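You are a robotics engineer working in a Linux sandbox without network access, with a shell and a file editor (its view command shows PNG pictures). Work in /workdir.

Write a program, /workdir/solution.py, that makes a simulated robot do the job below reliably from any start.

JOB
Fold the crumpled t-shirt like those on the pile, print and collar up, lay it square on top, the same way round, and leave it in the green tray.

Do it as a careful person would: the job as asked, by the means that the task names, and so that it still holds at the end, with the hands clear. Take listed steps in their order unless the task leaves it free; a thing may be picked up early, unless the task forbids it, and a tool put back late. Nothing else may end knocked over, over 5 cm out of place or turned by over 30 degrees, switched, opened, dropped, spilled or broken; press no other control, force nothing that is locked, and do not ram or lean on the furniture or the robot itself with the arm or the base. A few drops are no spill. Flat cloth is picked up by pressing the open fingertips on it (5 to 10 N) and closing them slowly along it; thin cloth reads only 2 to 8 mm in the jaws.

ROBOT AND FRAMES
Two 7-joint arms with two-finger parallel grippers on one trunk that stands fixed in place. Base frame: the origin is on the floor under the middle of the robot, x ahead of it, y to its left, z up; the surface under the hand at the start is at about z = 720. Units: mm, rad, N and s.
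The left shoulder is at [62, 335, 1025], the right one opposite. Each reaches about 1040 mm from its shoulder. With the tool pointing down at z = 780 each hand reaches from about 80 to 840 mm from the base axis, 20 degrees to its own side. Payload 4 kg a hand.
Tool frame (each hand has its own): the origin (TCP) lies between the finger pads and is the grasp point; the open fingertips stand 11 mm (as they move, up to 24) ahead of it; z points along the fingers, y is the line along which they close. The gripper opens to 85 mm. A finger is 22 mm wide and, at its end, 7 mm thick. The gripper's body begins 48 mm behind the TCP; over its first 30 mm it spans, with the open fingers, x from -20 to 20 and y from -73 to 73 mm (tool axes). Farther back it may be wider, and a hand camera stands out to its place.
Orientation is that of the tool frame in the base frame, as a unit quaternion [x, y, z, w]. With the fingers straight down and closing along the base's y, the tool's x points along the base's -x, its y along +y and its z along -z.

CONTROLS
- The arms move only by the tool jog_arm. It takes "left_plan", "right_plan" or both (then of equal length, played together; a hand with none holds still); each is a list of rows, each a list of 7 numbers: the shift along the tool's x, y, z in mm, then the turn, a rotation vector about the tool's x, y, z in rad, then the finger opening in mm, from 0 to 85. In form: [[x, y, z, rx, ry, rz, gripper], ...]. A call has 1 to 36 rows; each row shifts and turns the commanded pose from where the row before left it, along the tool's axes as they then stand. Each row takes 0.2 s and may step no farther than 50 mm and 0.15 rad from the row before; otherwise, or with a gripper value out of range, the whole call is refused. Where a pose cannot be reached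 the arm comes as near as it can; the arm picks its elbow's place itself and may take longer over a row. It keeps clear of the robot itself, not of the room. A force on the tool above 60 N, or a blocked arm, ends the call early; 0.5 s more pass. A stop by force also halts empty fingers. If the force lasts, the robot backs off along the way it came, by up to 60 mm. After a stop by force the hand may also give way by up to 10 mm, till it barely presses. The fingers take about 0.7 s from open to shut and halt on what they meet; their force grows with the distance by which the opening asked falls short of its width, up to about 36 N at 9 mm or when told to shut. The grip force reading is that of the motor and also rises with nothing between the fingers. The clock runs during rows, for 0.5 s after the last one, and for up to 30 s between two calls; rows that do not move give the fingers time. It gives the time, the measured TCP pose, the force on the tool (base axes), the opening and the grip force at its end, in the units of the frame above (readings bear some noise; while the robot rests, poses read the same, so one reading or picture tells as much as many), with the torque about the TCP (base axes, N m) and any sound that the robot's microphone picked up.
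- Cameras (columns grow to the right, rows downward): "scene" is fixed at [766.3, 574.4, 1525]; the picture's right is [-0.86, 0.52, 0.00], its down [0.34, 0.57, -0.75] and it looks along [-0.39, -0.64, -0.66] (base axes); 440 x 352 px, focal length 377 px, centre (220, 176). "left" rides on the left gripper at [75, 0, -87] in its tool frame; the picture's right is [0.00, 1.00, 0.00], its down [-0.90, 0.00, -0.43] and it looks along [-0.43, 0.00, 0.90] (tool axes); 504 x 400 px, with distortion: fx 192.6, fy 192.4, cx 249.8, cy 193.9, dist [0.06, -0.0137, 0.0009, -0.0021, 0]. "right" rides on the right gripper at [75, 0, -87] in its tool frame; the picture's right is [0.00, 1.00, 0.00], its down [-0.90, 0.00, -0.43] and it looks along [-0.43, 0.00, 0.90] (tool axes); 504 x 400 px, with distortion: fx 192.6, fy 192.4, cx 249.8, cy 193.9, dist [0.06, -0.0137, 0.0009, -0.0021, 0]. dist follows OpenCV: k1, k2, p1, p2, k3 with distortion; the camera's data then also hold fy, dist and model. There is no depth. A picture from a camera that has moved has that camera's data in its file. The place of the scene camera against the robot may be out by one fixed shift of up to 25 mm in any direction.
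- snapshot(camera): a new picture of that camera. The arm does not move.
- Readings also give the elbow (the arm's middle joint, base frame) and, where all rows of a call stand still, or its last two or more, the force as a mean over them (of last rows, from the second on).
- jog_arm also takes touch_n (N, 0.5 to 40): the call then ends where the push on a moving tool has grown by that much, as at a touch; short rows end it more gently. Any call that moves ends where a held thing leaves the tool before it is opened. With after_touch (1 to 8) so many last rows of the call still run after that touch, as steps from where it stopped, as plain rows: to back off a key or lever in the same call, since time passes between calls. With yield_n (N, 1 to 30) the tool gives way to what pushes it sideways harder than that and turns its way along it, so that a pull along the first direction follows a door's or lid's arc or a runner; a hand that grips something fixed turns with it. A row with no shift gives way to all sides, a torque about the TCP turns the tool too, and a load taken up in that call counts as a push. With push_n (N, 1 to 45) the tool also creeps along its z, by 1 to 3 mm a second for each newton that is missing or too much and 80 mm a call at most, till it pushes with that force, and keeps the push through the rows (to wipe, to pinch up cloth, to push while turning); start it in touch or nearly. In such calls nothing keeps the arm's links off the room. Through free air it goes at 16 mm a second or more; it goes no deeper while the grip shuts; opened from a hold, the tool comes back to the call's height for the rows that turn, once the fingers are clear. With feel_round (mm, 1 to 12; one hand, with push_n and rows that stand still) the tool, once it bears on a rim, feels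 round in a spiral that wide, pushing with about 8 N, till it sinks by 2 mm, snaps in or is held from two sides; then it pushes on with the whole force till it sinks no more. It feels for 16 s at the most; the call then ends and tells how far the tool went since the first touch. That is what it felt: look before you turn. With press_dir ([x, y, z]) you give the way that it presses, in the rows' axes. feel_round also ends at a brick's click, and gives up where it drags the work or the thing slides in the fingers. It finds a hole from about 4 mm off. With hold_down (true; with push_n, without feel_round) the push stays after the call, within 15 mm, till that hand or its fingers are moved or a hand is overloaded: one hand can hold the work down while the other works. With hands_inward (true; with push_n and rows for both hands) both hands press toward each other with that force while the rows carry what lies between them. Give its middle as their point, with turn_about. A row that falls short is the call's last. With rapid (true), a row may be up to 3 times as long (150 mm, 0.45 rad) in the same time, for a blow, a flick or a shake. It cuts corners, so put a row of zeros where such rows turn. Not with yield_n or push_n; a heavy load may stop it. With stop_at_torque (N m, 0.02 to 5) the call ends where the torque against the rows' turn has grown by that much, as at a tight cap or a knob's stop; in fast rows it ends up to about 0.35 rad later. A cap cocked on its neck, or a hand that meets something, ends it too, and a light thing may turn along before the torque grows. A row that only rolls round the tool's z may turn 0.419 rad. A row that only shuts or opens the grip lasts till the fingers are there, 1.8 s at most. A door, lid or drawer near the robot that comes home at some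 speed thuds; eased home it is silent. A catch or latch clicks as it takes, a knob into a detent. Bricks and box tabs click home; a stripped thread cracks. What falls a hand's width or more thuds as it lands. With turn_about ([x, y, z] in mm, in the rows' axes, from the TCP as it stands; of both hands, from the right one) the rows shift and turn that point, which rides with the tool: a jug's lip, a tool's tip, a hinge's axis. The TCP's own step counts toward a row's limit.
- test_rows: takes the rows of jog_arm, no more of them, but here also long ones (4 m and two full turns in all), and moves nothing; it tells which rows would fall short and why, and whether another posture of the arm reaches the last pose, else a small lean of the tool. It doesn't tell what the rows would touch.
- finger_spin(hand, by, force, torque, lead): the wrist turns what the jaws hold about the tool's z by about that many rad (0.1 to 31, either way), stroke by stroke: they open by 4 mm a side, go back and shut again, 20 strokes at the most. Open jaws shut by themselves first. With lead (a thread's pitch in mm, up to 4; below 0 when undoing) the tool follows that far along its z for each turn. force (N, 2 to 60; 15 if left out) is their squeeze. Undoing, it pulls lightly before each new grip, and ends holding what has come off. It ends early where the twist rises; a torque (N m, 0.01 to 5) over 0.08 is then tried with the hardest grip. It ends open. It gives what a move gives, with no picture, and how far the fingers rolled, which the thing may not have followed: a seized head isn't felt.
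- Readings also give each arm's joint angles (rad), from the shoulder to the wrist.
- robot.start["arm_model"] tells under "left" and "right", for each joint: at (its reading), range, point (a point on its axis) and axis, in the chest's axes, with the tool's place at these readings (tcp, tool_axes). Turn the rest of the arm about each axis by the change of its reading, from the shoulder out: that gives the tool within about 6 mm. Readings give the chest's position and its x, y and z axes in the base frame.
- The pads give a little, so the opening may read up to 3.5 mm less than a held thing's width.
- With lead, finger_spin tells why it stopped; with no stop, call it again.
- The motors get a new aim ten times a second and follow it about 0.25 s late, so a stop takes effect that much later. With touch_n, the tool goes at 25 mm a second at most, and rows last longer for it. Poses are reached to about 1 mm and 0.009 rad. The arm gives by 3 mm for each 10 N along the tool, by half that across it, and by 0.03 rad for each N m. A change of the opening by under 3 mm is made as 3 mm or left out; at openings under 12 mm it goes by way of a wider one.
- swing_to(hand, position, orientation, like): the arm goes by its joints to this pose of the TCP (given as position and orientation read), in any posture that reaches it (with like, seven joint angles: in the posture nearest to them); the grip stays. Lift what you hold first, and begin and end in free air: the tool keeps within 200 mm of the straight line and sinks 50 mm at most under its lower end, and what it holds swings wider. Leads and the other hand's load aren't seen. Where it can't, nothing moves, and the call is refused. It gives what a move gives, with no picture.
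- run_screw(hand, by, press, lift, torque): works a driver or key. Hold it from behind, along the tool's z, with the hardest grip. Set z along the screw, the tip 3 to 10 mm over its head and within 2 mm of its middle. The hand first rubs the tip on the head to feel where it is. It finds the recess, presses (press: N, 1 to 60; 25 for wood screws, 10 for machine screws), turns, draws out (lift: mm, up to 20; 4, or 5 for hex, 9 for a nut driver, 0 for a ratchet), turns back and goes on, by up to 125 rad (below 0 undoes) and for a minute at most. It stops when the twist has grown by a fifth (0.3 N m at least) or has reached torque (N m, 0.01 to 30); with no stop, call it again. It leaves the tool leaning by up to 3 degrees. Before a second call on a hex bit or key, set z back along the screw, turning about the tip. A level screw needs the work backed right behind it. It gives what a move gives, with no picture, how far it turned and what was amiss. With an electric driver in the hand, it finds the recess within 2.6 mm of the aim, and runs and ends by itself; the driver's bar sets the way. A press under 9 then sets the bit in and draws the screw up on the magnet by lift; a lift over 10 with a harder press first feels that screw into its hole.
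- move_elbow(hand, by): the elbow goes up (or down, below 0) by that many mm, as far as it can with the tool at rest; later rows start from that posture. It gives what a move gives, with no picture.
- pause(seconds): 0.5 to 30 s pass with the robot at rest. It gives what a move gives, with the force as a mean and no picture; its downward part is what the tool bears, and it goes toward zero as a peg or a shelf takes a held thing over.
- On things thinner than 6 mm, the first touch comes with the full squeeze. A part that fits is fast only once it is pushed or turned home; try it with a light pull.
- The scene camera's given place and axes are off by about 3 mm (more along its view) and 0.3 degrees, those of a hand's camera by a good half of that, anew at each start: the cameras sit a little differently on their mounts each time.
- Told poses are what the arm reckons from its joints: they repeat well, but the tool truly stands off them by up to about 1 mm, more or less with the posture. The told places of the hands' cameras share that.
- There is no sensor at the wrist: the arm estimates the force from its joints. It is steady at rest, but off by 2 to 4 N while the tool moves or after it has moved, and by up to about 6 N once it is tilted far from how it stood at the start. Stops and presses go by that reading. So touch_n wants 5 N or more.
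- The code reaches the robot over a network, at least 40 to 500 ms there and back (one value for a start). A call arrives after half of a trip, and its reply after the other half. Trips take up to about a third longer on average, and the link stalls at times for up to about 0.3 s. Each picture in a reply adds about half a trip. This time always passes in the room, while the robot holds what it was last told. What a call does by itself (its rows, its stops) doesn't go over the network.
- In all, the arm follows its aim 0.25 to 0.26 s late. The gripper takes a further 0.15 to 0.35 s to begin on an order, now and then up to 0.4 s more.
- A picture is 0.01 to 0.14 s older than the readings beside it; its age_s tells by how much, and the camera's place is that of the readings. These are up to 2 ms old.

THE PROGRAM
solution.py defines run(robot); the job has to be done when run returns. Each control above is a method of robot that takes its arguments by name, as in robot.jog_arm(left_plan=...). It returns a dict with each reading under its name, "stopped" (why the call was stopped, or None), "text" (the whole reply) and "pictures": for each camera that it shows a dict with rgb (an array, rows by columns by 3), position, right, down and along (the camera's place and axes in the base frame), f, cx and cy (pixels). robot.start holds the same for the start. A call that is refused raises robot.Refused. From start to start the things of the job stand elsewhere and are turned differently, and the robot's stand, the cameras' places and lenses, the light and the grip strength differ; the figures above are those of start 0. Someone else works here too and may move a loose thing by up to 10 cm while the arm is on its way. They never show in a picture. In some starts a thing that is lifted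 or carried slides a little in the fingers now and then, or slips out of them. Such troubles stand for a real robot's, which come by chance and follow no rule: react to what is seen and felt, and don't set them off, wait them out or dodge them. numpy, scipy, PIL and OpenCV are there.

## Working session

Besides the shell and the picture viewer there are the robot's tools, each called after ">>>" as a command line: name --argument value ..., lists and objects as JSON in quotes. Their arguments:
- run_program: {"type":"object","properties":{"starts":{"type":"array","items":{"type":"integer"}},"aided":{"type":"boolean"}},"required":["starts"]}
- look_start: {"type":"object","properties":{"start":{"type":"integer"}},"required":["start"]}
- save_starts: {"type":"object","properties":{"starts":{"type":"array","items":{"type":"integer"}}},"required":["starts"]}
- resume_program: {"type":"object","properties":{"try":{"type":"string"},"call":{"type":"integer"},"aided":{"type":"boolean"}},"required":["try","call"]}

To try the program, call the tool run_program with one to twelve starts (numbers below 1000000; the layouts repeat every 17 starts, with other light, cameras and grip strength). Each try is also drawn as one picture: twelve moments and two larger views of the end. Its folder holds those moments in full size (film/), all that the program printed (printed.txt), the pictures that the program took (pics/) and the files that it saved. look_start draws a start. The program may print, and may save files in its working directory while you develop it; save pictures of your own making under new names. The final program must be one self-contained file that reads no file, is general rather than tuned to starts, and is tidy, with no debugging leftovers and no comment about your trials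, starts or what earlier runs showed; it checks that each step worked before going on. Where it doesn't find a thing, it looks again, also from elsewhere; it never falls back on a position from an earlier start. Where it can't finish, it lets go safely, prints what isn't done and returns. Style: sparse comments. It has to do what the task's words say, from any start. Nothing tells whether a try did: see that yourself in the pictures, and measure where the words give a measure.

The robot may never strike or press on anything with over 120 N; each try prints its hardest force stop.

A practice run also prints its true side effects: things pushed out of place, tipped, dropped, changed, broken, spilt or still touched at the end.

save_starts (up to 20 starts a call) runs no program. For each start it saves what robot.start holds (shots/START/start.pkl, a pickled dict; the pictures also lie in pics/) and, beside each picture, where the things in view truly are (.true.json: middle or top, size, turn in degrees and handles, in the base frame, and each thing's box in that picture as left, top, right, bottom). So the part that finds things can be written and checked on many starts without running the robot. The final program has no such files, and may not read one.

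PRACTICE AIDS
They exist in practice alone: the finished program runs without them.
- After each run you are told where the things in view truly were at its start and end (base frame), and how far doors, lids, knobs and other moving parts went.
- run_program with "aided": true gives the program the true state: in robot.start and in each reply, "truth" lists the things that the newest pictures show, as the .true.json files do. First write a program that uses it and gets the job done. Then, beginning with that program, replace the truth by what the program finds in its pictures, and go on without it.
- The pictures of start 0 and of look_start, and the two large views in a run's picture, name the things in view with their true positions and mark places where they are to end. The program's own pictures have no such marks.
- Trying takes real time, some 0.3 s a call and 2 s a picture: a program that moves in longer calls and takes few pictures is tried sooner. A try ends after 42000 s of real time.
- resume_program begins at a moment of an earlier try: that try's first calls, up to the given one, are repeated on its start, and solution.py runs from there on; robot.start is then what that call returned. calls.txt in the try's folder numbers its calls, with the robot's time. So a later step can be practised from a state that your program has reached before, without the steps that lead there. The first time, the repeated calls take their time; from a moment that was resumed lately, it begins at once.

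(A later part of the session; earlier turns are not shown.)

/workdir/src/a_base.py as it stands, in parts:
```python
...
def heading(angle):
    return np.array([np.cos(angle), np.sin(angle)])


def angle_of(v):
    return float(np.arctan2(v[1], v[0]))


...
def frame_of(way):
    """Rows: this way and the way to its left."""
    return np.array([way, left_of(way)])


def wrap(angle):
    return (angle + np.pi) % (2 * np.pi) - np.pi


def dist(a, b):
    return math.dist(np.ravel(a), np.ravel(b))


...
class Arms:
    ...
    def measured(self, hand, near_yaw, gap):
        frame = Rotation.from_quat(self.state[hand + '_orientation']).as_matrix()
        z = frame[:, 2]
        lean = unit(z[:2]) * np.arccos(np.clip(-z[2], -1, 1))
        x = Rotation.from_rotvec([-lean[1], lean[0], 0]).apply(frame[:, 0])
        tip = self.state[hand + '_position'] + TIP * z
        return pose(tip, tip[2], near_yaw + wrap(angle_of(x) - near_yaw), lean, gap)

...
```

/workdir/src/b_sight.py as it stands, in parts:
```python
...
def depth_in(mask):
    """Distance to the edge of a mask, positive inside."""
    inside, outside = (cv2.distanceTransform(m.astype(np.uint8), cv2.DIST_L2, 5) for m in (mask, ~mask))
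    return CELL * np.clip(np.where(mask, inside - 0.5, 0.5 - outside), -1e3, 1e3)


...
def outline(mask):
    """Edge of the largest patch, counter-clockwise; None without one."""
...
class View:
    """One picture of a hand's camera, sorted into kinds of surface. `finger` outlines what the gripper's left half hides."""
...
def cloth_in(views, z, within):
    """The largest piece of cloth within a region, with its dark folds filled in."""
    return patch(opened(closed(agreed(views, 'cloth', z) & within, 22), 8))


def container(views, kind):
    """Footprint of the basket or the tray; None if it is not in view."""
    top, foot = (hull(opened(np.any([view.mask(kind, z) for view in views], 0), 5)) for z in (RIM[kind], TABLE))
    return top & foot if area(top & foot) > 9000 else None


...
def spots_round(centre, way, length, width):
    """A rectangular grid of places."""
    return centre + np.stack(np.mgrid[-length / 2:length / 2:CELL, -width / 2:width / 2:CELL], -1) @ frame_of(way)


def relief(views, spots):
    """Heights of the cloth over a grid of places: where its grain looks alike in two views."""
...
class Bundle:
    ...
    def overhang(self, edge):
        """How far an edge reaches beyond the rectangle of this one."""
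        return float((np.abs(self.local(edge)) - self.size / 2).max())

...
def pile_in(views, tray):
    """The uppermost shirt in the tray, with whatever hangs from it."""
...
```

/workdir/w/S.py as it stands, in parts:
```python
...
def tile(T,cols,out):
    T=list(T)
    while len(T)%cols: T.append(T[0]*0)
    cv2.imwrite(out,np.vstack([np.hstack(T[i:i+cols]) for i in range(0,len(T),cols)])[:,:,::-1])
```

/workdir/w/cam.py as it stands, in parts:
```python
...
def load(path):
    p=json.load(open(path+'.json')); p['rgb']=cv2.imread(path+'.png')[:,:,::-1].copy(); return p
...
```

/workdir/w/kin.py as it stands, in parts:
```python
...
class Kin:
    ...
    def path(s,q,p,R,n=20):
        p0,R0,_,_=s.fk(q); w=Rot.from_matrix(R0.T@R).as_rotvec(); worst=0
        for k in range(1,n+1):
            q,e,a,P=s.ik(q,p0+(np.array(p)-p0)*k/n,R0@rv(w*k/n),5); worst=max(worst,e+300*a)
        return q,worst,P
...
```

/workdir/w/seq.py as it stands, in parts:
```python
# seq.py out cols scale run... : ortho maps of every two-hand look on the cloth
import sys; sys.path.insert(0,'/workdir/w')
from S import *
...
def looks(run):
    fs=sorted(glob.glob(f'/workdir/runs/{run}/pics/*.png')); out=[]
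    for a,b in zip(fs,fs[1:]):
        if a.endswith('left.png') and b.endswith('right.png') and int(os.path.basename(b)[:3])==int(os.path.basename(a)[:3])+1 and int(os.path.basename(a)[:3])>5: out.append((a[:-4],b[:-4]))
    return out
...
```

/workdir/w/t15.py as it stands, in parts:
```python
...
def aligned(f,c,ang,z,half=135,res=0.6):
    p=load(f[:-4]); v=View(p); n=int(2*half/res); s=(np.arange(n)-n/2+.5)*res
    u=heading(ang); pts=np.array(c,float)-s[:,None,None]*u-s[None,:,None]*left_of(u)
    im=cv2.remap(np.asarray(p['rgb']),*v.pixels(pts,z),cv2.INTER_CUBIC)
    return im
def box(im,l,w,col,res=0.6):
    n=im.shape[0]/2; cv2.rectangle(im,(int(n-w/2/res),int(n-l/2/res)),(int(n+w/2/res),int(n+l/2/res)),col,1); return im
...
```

>>> run_program --starts '[153,154,155,156,157,158,159,160,161,163,165,166]'

```text
start 153: the program ran to its end; ended at 280 s after 162 calls; force stops 0; side effects: none; picture: runs/015_start153/film.png
truly, at the start (base frame, mm): shirt tray top [645.0, -444.0, 724.0], turned 38.0 degrees; yellow t-shirt middle [432.0, 206.0, 755.0], its own corners (two of the hem, then the upper outer ends) [[421.0, 106.0, 729.0], [464.0, 188.0, 725.0], [523.0, 247.0, 730.0], [333.0, 205.0, 725.0]], the middle of its top edge [435.0, 305.0, 730.0], 22% lying open; folded yellow t-shirt middle [646.0, -452.0, 754.0], turned 39.0 degrees; folded yellow t-shirt middle [654.0, -445.0, 734.0], turned 37.0 degrees; green tray middle [645.0, -444.0, 750.0], turned 38.0 degrees; washing basket middle [426.0, 208.0, 742.0], turned -111.0 degrees
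truly, at the end (base frame, mm): yellow t-shirt middle [651.0, -461.0, 778.0], its own corners (two of the hem, then the upper outer ends) [[570.0, -416.0, 781.0], [643.0, -369.0, 773.0], [587.0, -475.0, 787.0], [655.0, -416.0, 769.0]], the middle of its top edge [582.0, -387.0, 770.0], 29% lying open; folded yellow t-shirt middle [651.0, -453.0, 754.0], turned 39.0 degrees; folded yellow t-shirt middle [659.0, -446.0, 734.0], turned 37.0 degrees; green tray middle [650.0, -445.0, 750.0], turned 38.0 degrees; washing basket middle [427.0, 207.0, 742.0], turned -111.0 degrees

start 154: the program ran to its end; ended at 256 s after 160 calls; force stops 0; side effects: none; picture: runs/015_start154/film.png
truly, at the start (base frame, mm): shirt tray top [728.0, -159.0, 724.0], turned 79.0 degrees; yellow t-shirt middle [376.0, 440.0, 755.0], its own corners (two of the hem, then the upper outer ends) [[383.0, 339.0, 729.0], [411.0, 428.0, 725.0], [458.0, 497.0, 730.0], [279.0, 421.0, 725.0]], the middle of its top edge [361.0, 538.0, 730.0], 23% lying open; washing basket middle [370.0, 441.0, 742.0], turned -100.0 degrees; folded yellow t-shirt middle [734.0, -165.0, 754.0], turned 80.0 degrees; folded yellow t-shirt middle [731.0, -157.0, 734.0], turned 78.0 degrees; green tray middle [728.0, -159.0, 750.0], turned 79.0 degrees
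truly, at the end (base frame, mm): shirt tray top [729.0, -157.0, 724.0], turned 79.0 degrees; yellow t-shirt middle [746.0, -162.0, 778.0], its own corners (two of the hem, then the upper outer ends) [[650.0, -184.0, 774.0], [663.0, -119.0, 772.0], [735.0, -109.0, 773.0], [771.0, -165.0, 769.0]], the middle of its top edge [647.0, -164.0, 773.0], 27% lying open; washing basket middle [370.0, 441.0, 742.0], turned -100.0 degrees

start 155: the program ran to its end; ended at 380 s after 207 calls; force stops 0; side effects: none; picture: runs/015_start155/film.png
truly, at the start (base frame, mm): shirt tray top [669.0, -712.0, 724.0], turned 41.0 degrees; yellow t-shirt middle [433.0, -100.0, 755.0], its own corners (two of the hem, then the upper outer ends) [[425.0, -200.0, 729.0], [465.0, -117.0, 725.0], [522.0, -56.0, 730.0], [334.0, -104.0, 725.0]], the middle of its top edge [432.0, -1.0, 730.0], 23% lying open; washing basket middle [427.0, -98.0, 742.0], turned -109.0 degrees
truly, at the end (base frame, mm): shirt tray top [672.0, -710.0, 724.0], turned 41.0 degrees; yellow t-shirt middle [689.0, -717.0, 778.0], its own corners (two of the hem, then the upper outer ends) [[599.0, -659.0, 780.0], [655.0, -610.0, 774.0], [683.0, -703.0, 778.0], [721.0, -720.0, 769.0]], the middle of its top edge [617.0, -658.0, 774.0], 28% lying open
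Trying again: the arms do not get to their places.

start 156: the program ran to its end; ended at 309 s after 189 calls; force stops 0; side effects: none; picture: runs/015_start156/film.png
truly, at the start (base frame, mm): shirt tray top [613.0, 201.0, 724.0], turned 155.0 degrees; yellow t-shirt middle [404.0, 549.0, 755.0], its own corners (two of the hem, then the upper outer ends) [[431.0, 452.0, 729.0], [440.0, 544.0, 725.0], [473.0, 621.0, 730.0], [312.0, 512.0, 725.0]], the middle of its top edge [369.0, 642.0, 730.0], 22% lying open; washing basket middle [397.0, 549.0, 742.0], turned -89.0 degrees; folded yellow t-shirt middle [620.0, 205.0, 754.0], turned 156.0 degrees; folded yellow t-shirt middle [611.0, 207.0, 734.0], turned 154.0 degrees; green tray middle [613.0, 201.0, 750.0], turned 155.0 degrees
truly, at the end (base frame, mm): yellow t-shirt middle [626.0, 217.0, 778.0], its own corners (two of the hem, then the upper outer ends) [[639.0, 103.0, 774.0], [542.0, 136.0, 780.0], [617.0, 219.0, 771.0], [619.0, 245.0, 781.0]], the middle of its top edge [594.0, 135.0, 771.0], 30% lying open; washing basket middle [398.0, 554.0, 742.0], turned -90.0 degrees; folded yellow t-shirt middle [625.0, 207.0, 754.0], turned 156.0 degrees; folded yellow t-shirt middle [616.0, 208.0, 734.0], turned 153.0 degrees; green tray middle [618.0, 203.0, 750.0], turned 155.0 degrees

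start 157: the program ran to its end; ended at 496 s after 286 calls; force stops 0; side effects: none; picture: runs/015_start157/film.png
truly, at the start (base frame, mm): shirt tray top [681.0, -376.0, 724.0], turned 16.0 degrees; yellow t-shirt middle [440.0, 353.0, 755.0], its own corners (two of the hem, then the upper outer ends) [[433.0, 253.0, 729.0], [473.0, 337.0, 725.0], [529.0, 398.0, 730.0], [341.0, 349.0, 725.0]], the middle of its top edge [439.0, 453.0, 730.0], 22% lying open; washing basket middle [434.0, 355.0, 742.0], turned -108.0 degrees; folded yellow t-shirt middle [679.0, -384.0, 754.0], turned 17.0 degrees; folded yellow t-shirt middle [680.0, -377.0, 734.0], turned 14.0 degrees; green tray middle [681.0, -376.0, 750.0], turned 16.0 degrees
truly, at the end (base frame, mm): yellow t-shirt middle [689.0, -385.0, 778.0], its own corners (two of the hem, then the upper outer ends) [[613.0, -315.0, 773.0], [702.0, -288.0, 774.0], [716.0, -395.0, 770.0], [663.0, -374.0, 769.0]], the middle of its top edge [654.0, -294.0, 768.0], 29% lying open; washing basket middle [434.0, 356.0, 742.0], turned -108.0 degrees; folded yellow t-shirt middle [681.0, -386.0, 754.0], turned 17.0 degrees; green tray middle [683.0, -379.0, 750.0], turned 16.0 degrees
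Trying again: no print shows on the folded shirt.

start 158: the program ran to its end; ended at 453 s after 263 calls; force stops 0; side effects: none; picture: runs/015_start158/film.png
truly, at the start (base frame, mm): shirt tray top [706.0, -485.0, 724.0], turned -71.0 degrees; yellow t-shirt middle [451.0, 217.0, 755.0], its own corners (two of the hem, then the upper outer ends) [[457.0, 116.0, 729.0], [485.0, 205.0, 725.0], [533.0, 273.0, 730.0], [353.0, 199.0, 725.0]], the middle of its top edge [436.0, 315.0, 730.0], 23% lying open; folded yellow t-shirt middle [699.0, -484.0, 754.0], turned -69.0 degrees; folded yellow t-shirt middle [706.0, -484.0, 734.0], turned -72.0 degrees; green tray middle [706.0, -485.0, 750.0], turned -71.0 degrees; washing basket middle [444.0, 218.0, 742.0], turned -101.0 degrees
truly, at the end (base frame, mm): shirt tray top [704.0, -488.0, 724.0], turned -71.0 degrees; yellow t-shirt middle [690.0, -488.0, 776.0], its own corners (two of the hem, then the upper outer ends) [[751.0, -401.0, 772.0], [795.0, -536.0, 773.0], [712.0, -461.0, 781.0], [691.0, -446.0, 774.0]], the middle of its top edge [779.0, -448.0, 766.0], 31% lying open; washing basket middle [444.0, 218.0, 742.0], turned -101.0 degrees; folded yellow t-shirt middle [695.0, -487.0, 754.0], turned -70.0 degrees; folded yellow t-shirt middle [702.0, -487.0, 734.0], turned -72.0 degrees; green tray middle [704.0, -488.0, 750.0], turned -71.0 degrees
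Trying again: the folded shirt is not like those on the pile.

start 159: the program ran to its end; ended at 323 s after 166 calls; force stops 0; side effects: none; picture: runs/015_start159/film.png
truly, at the start (base frame, mm): shirt tray top [703.0, -355.0, 724.0], turned -67.0 degrees; yellow t-shirt middle [520.0, 386.0, 755.0], its own corners (two of the hem, then the upper outer ends) [[504.0, 287.0, 729.0], [551.0, 366.0, 725.0], [613.0, 422.0, 730.0], [421.0, 390.0, 725.0]], the middle of its top edge [528.0, 485.0, 730.0], 23% lying open; washing basket middle [514.0, 388.0, 742.0], turned -114.0 degrees; folded yellow t-shirt middle [695.0, -354.0, 754.0], turned -66.0 degrees; green tray middle [703.0, -355.0, 750.0], turned -67.0 degrees; folded yellow t-shirt middle [702.0, -354.0, 734.0], turned -68.0 degrees
truly, at the end (base frame, mm): yellow t-shirt middle [682.0, -361.0, 778.0], its own corners (two of the hem, then the upper outer ends) [[746.0, -275.0, 775.0], [778.0, -351.0, 776.0], [683.0, -355.0, 778.0], [641.0, -342.0, 777.0]], the middle of its top edge [768.0, -322.0, 772.0], 28% lying open; washing basket middle [514.0, 389.0, 742.0], turned -113.0 degrees; folded yellow t-shirt middle [692.0, -357.0, 754.0], turned -66.0 degrees; folded yellow t-shirt middle [699.0, -357.0, 734.0], turned -68.0 degrees; green tray middle [700.0, -358.0, 750.0], turned -67.0 degrees

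start 160: the program ran to its end; ended at 295 s after 172 calls; force stops 0; side effects: none; picture: runs/015_start160/film.png
truly, at the start (base frame, mm): shirt tray top [750.0, -343.0, 724.0], turned 56.0 degrees; yellow t-shirt middle [562.0, 127.0, 755.0], its own corners (two of the hem, then the upper outer ends) [[594.0, 31.0, 729.0], [598.0, 124.0, 725.0], [627.0, 202.0, 730.0], [473.0, 85.0, 725.0]], the middle of its top edge [523.0, 218.0, 730.0], 23% lying open; folded yellow t-shirt middle [753.0, -350.0, 754.0], turned 57.0 degrees; folded yellow t-shirt middle [757.0, -345.0, 734.0], turned 55.0 degrees; green tray middle [750.0, -343.0, 750.0], turned 56.0 degrees; washing basket middle [556.0, 126.0, 742.0], turned -86.0 degrees
truly, at the end (base frame, mm): yellow t-shirt middle [763.0, -350.0, 777.0], its own corners (two of the hem, then the upper outer ends) [[676.0, -334.0, 773.0], [711.0, -275.0, 780.0], [769.0, -289.0, 781.0], [760.0, -379.0, 773.0]], the middle of its top edge [675.0, -309.0, 771.0], 28% lying open; folded yellow t-shirt middle [757.0, -349.0, 754.0], turned 58.0 degrees; green tray middle [751.0, -341.0, 750.0], turned 56.0 degrees; folded yellow t-shirt middle [762.0, -344.0, 734.0], turned 55.0 degrees; washing basket middle [556.0, 129.0, 742.0], turned -86.0 degrees

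start 161: the program ran to its end; ended at 624 s after 362 calls; force stops 0; side effects: none; picture: runs/015_start161/film.png
truly, at the start (base frame, mm): shirt tray top [553.0, -288.0, 724.0], turned -66.0 degrees; yellow t-shirt middle [440.0, 339.0, 755.0], its own corners (two of the hem, then the upper outer ends) [[472.0, 244.0, 729.0], [476.0, 336.0, 725.0], [504.0, 415.0, 730.0], [350.0, 297.0, 725.0]], the middle of its top edge [400.0, 430.0, 730.0], 23% lying open; folded yellow t-shirt middle [545.0, -287.0, 754.0], turned -64.0 degrees; folded yellow t-shirt middle [552.0, -288.0, 734.0], turned -67.0 degrees; green tray middle [553.0, -288.0, 750.0], turned -66.0 degrees; washing basket middle [433.0, 338.0, 742.0], turned -86.0 degrees
truly, at the end (base frame, mm): yellow t-shirt middle [546.0, -296.0, 777.0], its own corners (two of the hem, then the upper outer ends) [[613.0, -221.0, 775.0], [652.0, -298.0, 775.0], [553.0, -306.0, 775.0], [536.0, -223.0, 775.0]], the middle of its top edge [633.0, -275.0, 771.0], 29% lying open; folded yellow t-shirt middle [548.0, -292.0, 754.0], turned -65.0 degrees; washing basket middle [433.0, 337.0, 742.0], turned -85.0 degrees; folded yellow t-shirt middle [555.0, -292.0, 734.0], turned -67.0 degrees; green tray middle [556.0, -290.0, 750.0], turned -65.0 degrees
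Trying again: the shirt does not lie neatly on the pile.

start 163: the program ran to its end; ended at 291 s after 189 calls; force stops 0; side effects: none; picture: runs/015_start163/film.png
truly, at the start (base frame, mm): shirt tray top [546.0, -276.0, 724.0], turned -81.0 degrees; yellow t-shirt middle [508.0, 373.0, 755.0], its own corners (two of the hem, then the upper outer ends) [[554.0, 283.0, 729.0], [545.0, 376.0, 725.0], [562.0, 457.0, 730.0], [426.0, 318.0, 725.0]], the middle of its top edge [456.0, 458.0, 730.0], 23% lying open; washing basket middle [502.0, 372.0, 742.0], turned -78.0 degrees; folded yellow t-shirt middle [539.0, -273.0, 754.0], turned -79.0 degrees; folded yellow t-shirt middle [546.0, -275.0, 734.0], turned -82.0 degrees; green tray middle [546.0, -276.0, 750.0], turned -81.0 degrees
truly, at the end (base frame, mm): yellow t-shirt middle [538.0, -282.0, 777.0], its own corners (two of the hem, then the upper outer ends) [[615.0, -221.0, 774.0], [632.0, -305.0, 774.0], [540.0, -323.0, 773.0], [550.0, -233.0, 775.0]], the middle of its top edge [631.0, -266.0, 771.0], 28% lying open; washing basket middle [502.0, 371.0, 742.0], turned -77.0 degrees; folded yellow t-shirt middle [546.0, -277.0, 734.0], turned -82.0 degrees; green tray middle [546.0, -278.0, 750.0], turned -80.0 degrees

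start 165: the program ran to its end; ended at 554 s after 334 calls; force stops 0; side effects: none; picture: runs/015_start165/film.png
truly, at the start (base frame, mm): shirt tray top [635.0, -622.0, 724.0], turned 148.0 degrees; yellow t-shirt middle [394.0, 139.0, 755.0], its own corners (two of the hem, then the upper outer ends) [[414.0, 40.0, 729.0], [430.0, 131.0, 725.0], [468.0, 206.0, 730.0], [300.0, 107.0, 725.0]], the middle of its top edge [366.0, 234.0, 730.0], 23% lying open; washing basket middle [388.0, 139.0, 742.0], turned -93.0 degrees; folded yellow t-shirt middle [642.0, -619.0, 754.0], turned 149.0 degrees; folded yellow t-shirt middle [636.0, -615.0, 734.0], turned 146.0 degrees; green tray middle [635.0, -622.0, 750.0], turned 148.0 degrees
truly, at the end (base frame, mm): yellow t-shirt middle [645.0, -603.0, 778.0], its own corners (two of the hem, then the upper outer ends) [[631.0, -687.0, 774.0], [568.0, -668.0, 779.0], [636.0, -611.0, 784.0], [699.0, -649.0, 774.0]], the middle of its top edge [597.0, -684.0, 770.0], 28% lying open; folded yellow t-shirt middle [643.0, -614.0, 754.0], turned 149.0 degrees; folded yellow t-shirt middle [637.0, -610.0, 734.0], turned 146.0 degrees; green tray middle [639.0, -616.0, 750.0], turned 148.0 degrees; washing basket middle [390.0, 138.0, 742.0], turned -92.0 degrees
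Trying again: the shirt does not lie neatly on the pile.

start 166: the program ran to its end; ended at 356 s after 196 calls; force stops 0; side effects: none; picture: runs/015_start166/film.png
truly, at the start (base frame, mm): shirt tray top [661.0, -395.0, 724.0], turned -67.0 degrees; yellow t-shirt middle [656.0, 257.0, 755.0], its own corners (two of the hem, then the upper outer ends) [[638.0, 157.0, 729.0], [686.0, 237.0, 725.0], [749.0, 291.0, 730.0], [557.0, 263.0, 725.0]], the middle of its top edge [665.0, 355.0, 730.0], 22% lying open; folded yellow t-shirt middle [654.0, -393.0, 754.0], turned -66.0 degrees; folded yellow t-shirt middle [661.0, -394.0, 734.0], turned -69.0 degrees; green tray middle [661.0, -395.0, 750.0], turned -67.0 degrees; washing basket middle [650.0, 259.0, 742.0], turned -115.0 degrees
truly, at the end (base frame, mm): shirt tray top [662.0, -396.0, 724.0], turned -67.0 degrees; yellow t-shirt middle [658.0, -401.0, 776.0], its own corners (two of the hem, then the upper outer ends) [[711.0, -331.0, 773.0], [747.0, -429.0, 771.0], [703.0, -377.0, 772.0], [664.0, -345.0, 782.0]], the middle of its top edge [750.0, -369.0, 763.0], 31% lying open; folded yellow t-shirt middle [649.0, -397.0, 754.0], turned -66.0 degrees; folded yellow t-shirt middle [657.0, -397.0, 734.0], turned -68.0 degrees; green tray middle [662.0, -396.0, 750.0], turned -67.0 degrees; washing basket middle [649.0, 259.0, 742.0], turned -114.0 degrees
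```

```bash
cd /workdir && cat > w/t40.py <<'E'
# final state against the true pile: out run:x,y,turned ...
import sys; sys.path.insert(0,'/workdir/w')
from seq import *
from t15 import aligned, box
T=[]
for a in sys.argv[2:]:
    run,p=a.split(':'); x,y,t=map(float,p.split(',')); c=np.array([x,y]); an=np.radians(t+90)
    fs=[f for f in sorted(glob.glob(f'/workdir/runs/{run}/pics/*.png')) if 'scene' not in f]
    near=[f for f in fs if (lambda q:dist(q[:2],c)<230 and 980<q[2]<1130)(np.array(load(f[:-4])['position']))][-2:]
    vs=[View(load(f[:-4])) for f in near]; top=pile_in(vs,container(vs,'tray')); F=frame_of(heading(an))
    e=(outline(cloth_in(vs,779,depth_in(container(vs,'tray'))>-30))-c)@F.T; lo,hi=e.min(0),e.max(0)
    r=relief(vs,spots_round(c,heading(an),140,120))
    print(run,'extent %.0f x %.0f'%tuple(hi-lo),'edges vs pile: fold %+.0f collar %+.0f right %+.0f left %+.0f'%(-lo[0]-99.5,hi[0]-99.5,-lo[1]-90,hi[1]-90),
      'bar',((top.bar-c)@F.T).round(),'turn %.0f deg'%np.degrees(wrap(angle_of(top.way)-an)),'relief',np.percentile(r,(2,50,98)),'own overhang %.0f'%top.overhang(top.edge))
    for f in near:
        im=box(aligned(f,c,an,780,135,0.8),199,180,(255,0,0),0.8); cv2.putText(im,run+' '+os.path.basename(f),(3,14),0,.45,(255,255,255)); T.append(im)
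tile(T,6,sys.argv[1])
E
python3 w/t40.py w/o1.png 015_start153:651,-453,39 015_start154:735,-163,80 015_start155:674,-718,42 015_start156:625,207,156 015_start157:681,-386,17 015_start158:695,-487,-70 015_start159:692,-357,-66 015_start160:757,-349,58 015_start161:548,-292,-65 015_start163:539,-275,-78.5 015_start165:643,-614,149 015_start166:649,-397,-66
```

```text
015_start153 extent 206 x 193 edges vs pile: fold -3 collar +10 right +9 left +4 bar [17.  3.] turn 0 deg relief [786. 792. 798.] own overhang 5
015_start154 extent 200 x 179 edges vs pile: fold +4 collar -3 right -1 left +0 bar [7. 4.] turn 1 deg relief [780. 792. 800.] own overhang 7
015_start155 extent 198 x 178 edges vs pile: fold +1 collar -2 right +11 left -12 bar [ -0. -11.] turn 3 deg relief [774. 788. 796.] own overhang 3
015_start156 extent 200 x 187 edges vs pile: fold +2 collar -1 right +4 left +3 bar [ 1. -3.] turn 1 deg relief [776. 792. 800.] own overhang 5
015_start157 extent 201 x 194 edges vs pile: fold -3 collar +5 right +10 left +3 bar [13. -4.] turn 2 deg relief [784. 792. 800.] own overhang 5
015_start158 extent 196 x 204 edges vs pile: fold -5 collar +2 right +12 left +12 bar [15.  4.] turn 1 deg relief [776. 782. 794.] own overhang 4
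015_start159 extent 208 x 188 edges vs pile: fold +11 collar -2 right -0 left +8 bar [3. 1.] turn 4 deg relief [784. 800. 804.] own overhang 5
015_start160 extent 195 x 180 edges vs pile: fold -5 collar +1 right +1 left -1 bar [18.  2.] turn 4 deg relief [758. 766. 772.] own overhang 4
015_start161 extent 196 x 189 edges vs pile: fold -5 collar +2 right +7 left +2 bar [ 11. -13.] turn -2 deg relief [780. 792. 798.] own overhang 2
015_start163 extent 196 x 187 edges vs pile: fold -7 collar +5 right +8 left -0 bar [18. -6.] turn -1 deg relief [784. 790. 794.] own overhang 3
015_start165 extent 196 x 178 edges vs pile: fold +5 collar -8 right +6 left -9 bar [ 6. -8.] turn 1 deg relief [774. 786. 792.] own overhang 5
015_start166 extent 204 x 198 edges vs pile: fold -7 collar +12 right +17 left +2 bar [ 28. -13.] turn -4 deg relief [780. 786. 798.] own overhang 6
```

View /workdir/w/o1.png

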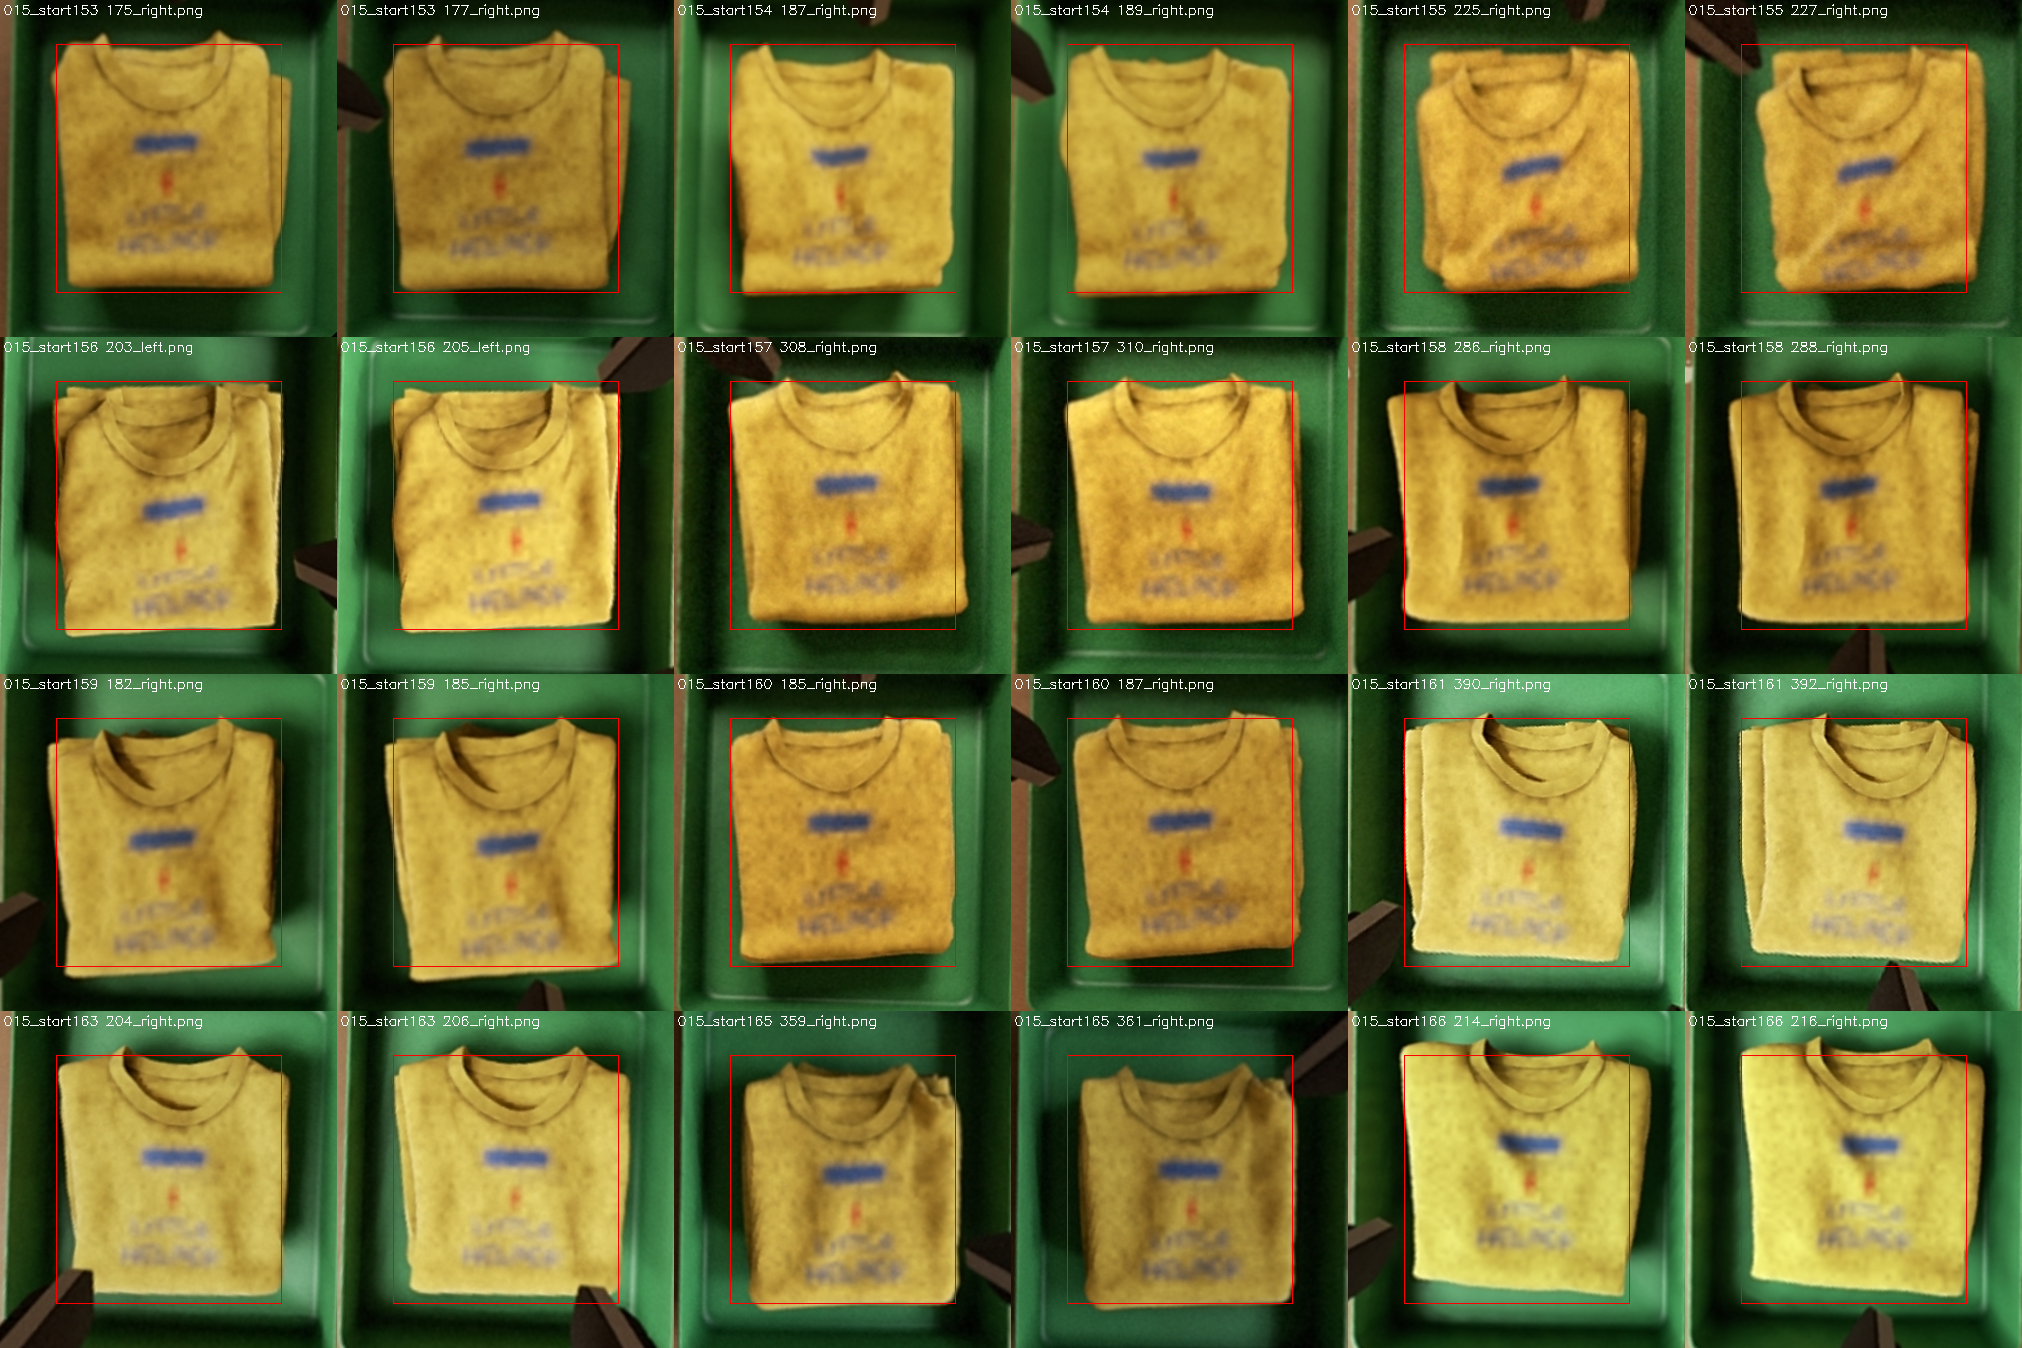

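```bash
cd /workdir && head -c 1500 runs/015_start155/calls.txt; echo; wc -l runs/015_start155/calls.txt; ls runs/015_start155 runs/015_start155/film; cat runs/015_start155/printed.txt; ls runs/015_start157/pics | grep png | tr '\n' ' '
```

```text
1 3.0 s jog_arm
2 3.1 s snapshot
3 3.3 s snapshot
4 5.6 s jog_arm
5 5.7 s snapshot
6 6.6 s jog_arm
7 6.7 s snapshot
8 10.0 s jog_arm
9 10.1 s snapshot
10 11.2 s jog_arm
11 11.3 s snapshot
12 17.3 s jog_arm
13 19.9 s move_elbow
14 21.7 s jog_arm
15 23.7 s jog_arm
16 25.1 s jog_arm
17 28.8 s jog_arm
18 31.1 s jog_arm
19 33.2 s jog_arm
20 33.2 s snapshot
21 34.9 s jog_arm
22 35.0 s snapshot
23 36.8 s jog_arm
24 36.9 s snapshot
25 38.7 s jog_arm
26 38.8 s snapshot
27 41.8 s jog_arm
28 42.8 s jog_arm
29 44.9 s jog_arm
30 46.3 s jog_arm
31 54.5 s jog_arm
32 55.3 s jog_arm
33 57.4 s jog_arm
34 60.0 s jog_arm
35 60.1 s snapshot
36 60.3 s snapshot
37 62.1 s jog_arm
38 63.5 s jog_arm
39 65.2 s jog_arm
40 71.7 s jog_arm
41 73.9 s jog_arm
42 76.5 s jog_arm
43 76.6 s snapshot
44 76.7 s snapshot
45 80.9 s jog_arm
46 82.1 s move_elbow
47 84.3 s move_elbow
48 85.7 s jog_arm
49 87.2 s jog_arm
50 96.5 s jog_arm
51 98.5 s jog_arm
52 101.1 s jog_arm
53 101.2 s snapshot
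54 101.3 s snapshot
55 105.6 s jog_arm
56 108.8 s move_elbow
57 110.9 s jog_arm
58 112.5 s jog_arm
59 116.2 s jog_arm
60 118.5 s jog_arm
61 120.7 s jog_arm
62 123.5 s jog_arm
63 124.7 s jog_arm
64 126.4 s jog_arm
65 129.2 s jog_arm
66 129.2 s snapshot
67 129.4 s snapshot
68 132.1 s jog_arm
69 133.8 s move_elbow
70 135.2 s jog_arm
71 136.8 s jog_arm
72 138.9 s jog_arm
73 144.6 s jog_arm
74 145.7 s move_elbow
75 153.6 s jog_arm
76 161.5 s jog_arm
77 164.8 s jog_arm
78 167.0 s jog_arm
79 169.1 s jog_arm
80 169.1 s snapshot
81 169.3 s
207 runs/015_start155/calls.txt
runs/015_start155:
calls.txt
film
film.png
pics
printed.txt
solution.py

runs/015_start155/film:
00_0s.png
01_17s.png
02_42s.png
03_65s.png
04_87s.png
05_118s.png
06_145s.png
07_184s.png
08_226s.png
09_267s.png
10_334s.png
11_380s.png
Trying again: the arms do not get to their places.
000_left.png 000_right.png 000_scene.png 002_left.png 003_right.png 006_right.png 008_right.png 010_left.png 013_left.png 023_left.png 026_left.png 028_left.png 030_left.png 041_left.png 043_right.png 053_left.png 054_right.png 065_left.png 066_right.png 074_left.png 075_right.png 077_left.png 078_right.png 080_left.png 081_right.png 085_left.png 086_right.png 092_left.png 093_right.png 096_left.png 097_right.png 101_left.png 102_right.png 115_left.png 116_right.png 119_right.png 121_right.png 123_right.png 125_right.png 135_right.png 137_right.png 139_right.png 141_right.png 143_left.png 144_right.png 149_right.png 151_right.png 160_right.png 162_right.png 165_left.png 166_right.png 177_left.png 178_right.png 188_left.png 189_right.png 198_left.png 199_right.png 208_left.png 209_right.png 216_left.png 217_right.png 219_left.png 220_right.png 222_left.png 223_right.png 225_left.png 226_right.png 230_left.png 231_right.png 236_left.png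 237_right.png 239_left.png 240_right.png 244_left.png 245_right.png 256_left.png 257_right.png 259_right.png 261_right.png 263_right.png 265_right.png 275_right.png 277_right.png 279_right.png 281_right.png 283_left.png 284_right.png 293_right.png 295_right.png 298_right.png 300_right.png 308_right.png 310_right.png 312_left.png 315_left.png 324_left.png 326_left.png 
```

```bash
cd /workdir; ls; cmp solution.py old/v8/solution.py && echo same; wc -l solution.py src/*; ls runs | tail -15
```

```text
build.py
old
pics
runs
shots
solution.py
src
start0
w
same
  1421 solution.py
   305 src/a_base.py
   252 src/b_sight.py
   174 src/c_shirt.py
   240 src/d_plan.py
    36 src/debug.py
   474 src/e_job.py
  2902 total
014_start147
014_start149
014_start152
015_start153
015_start154
015_start155
015_start156
015_start157
015_start158
015_start159
015_start160
015_start161
015_start163
015_start165
015_start166
```

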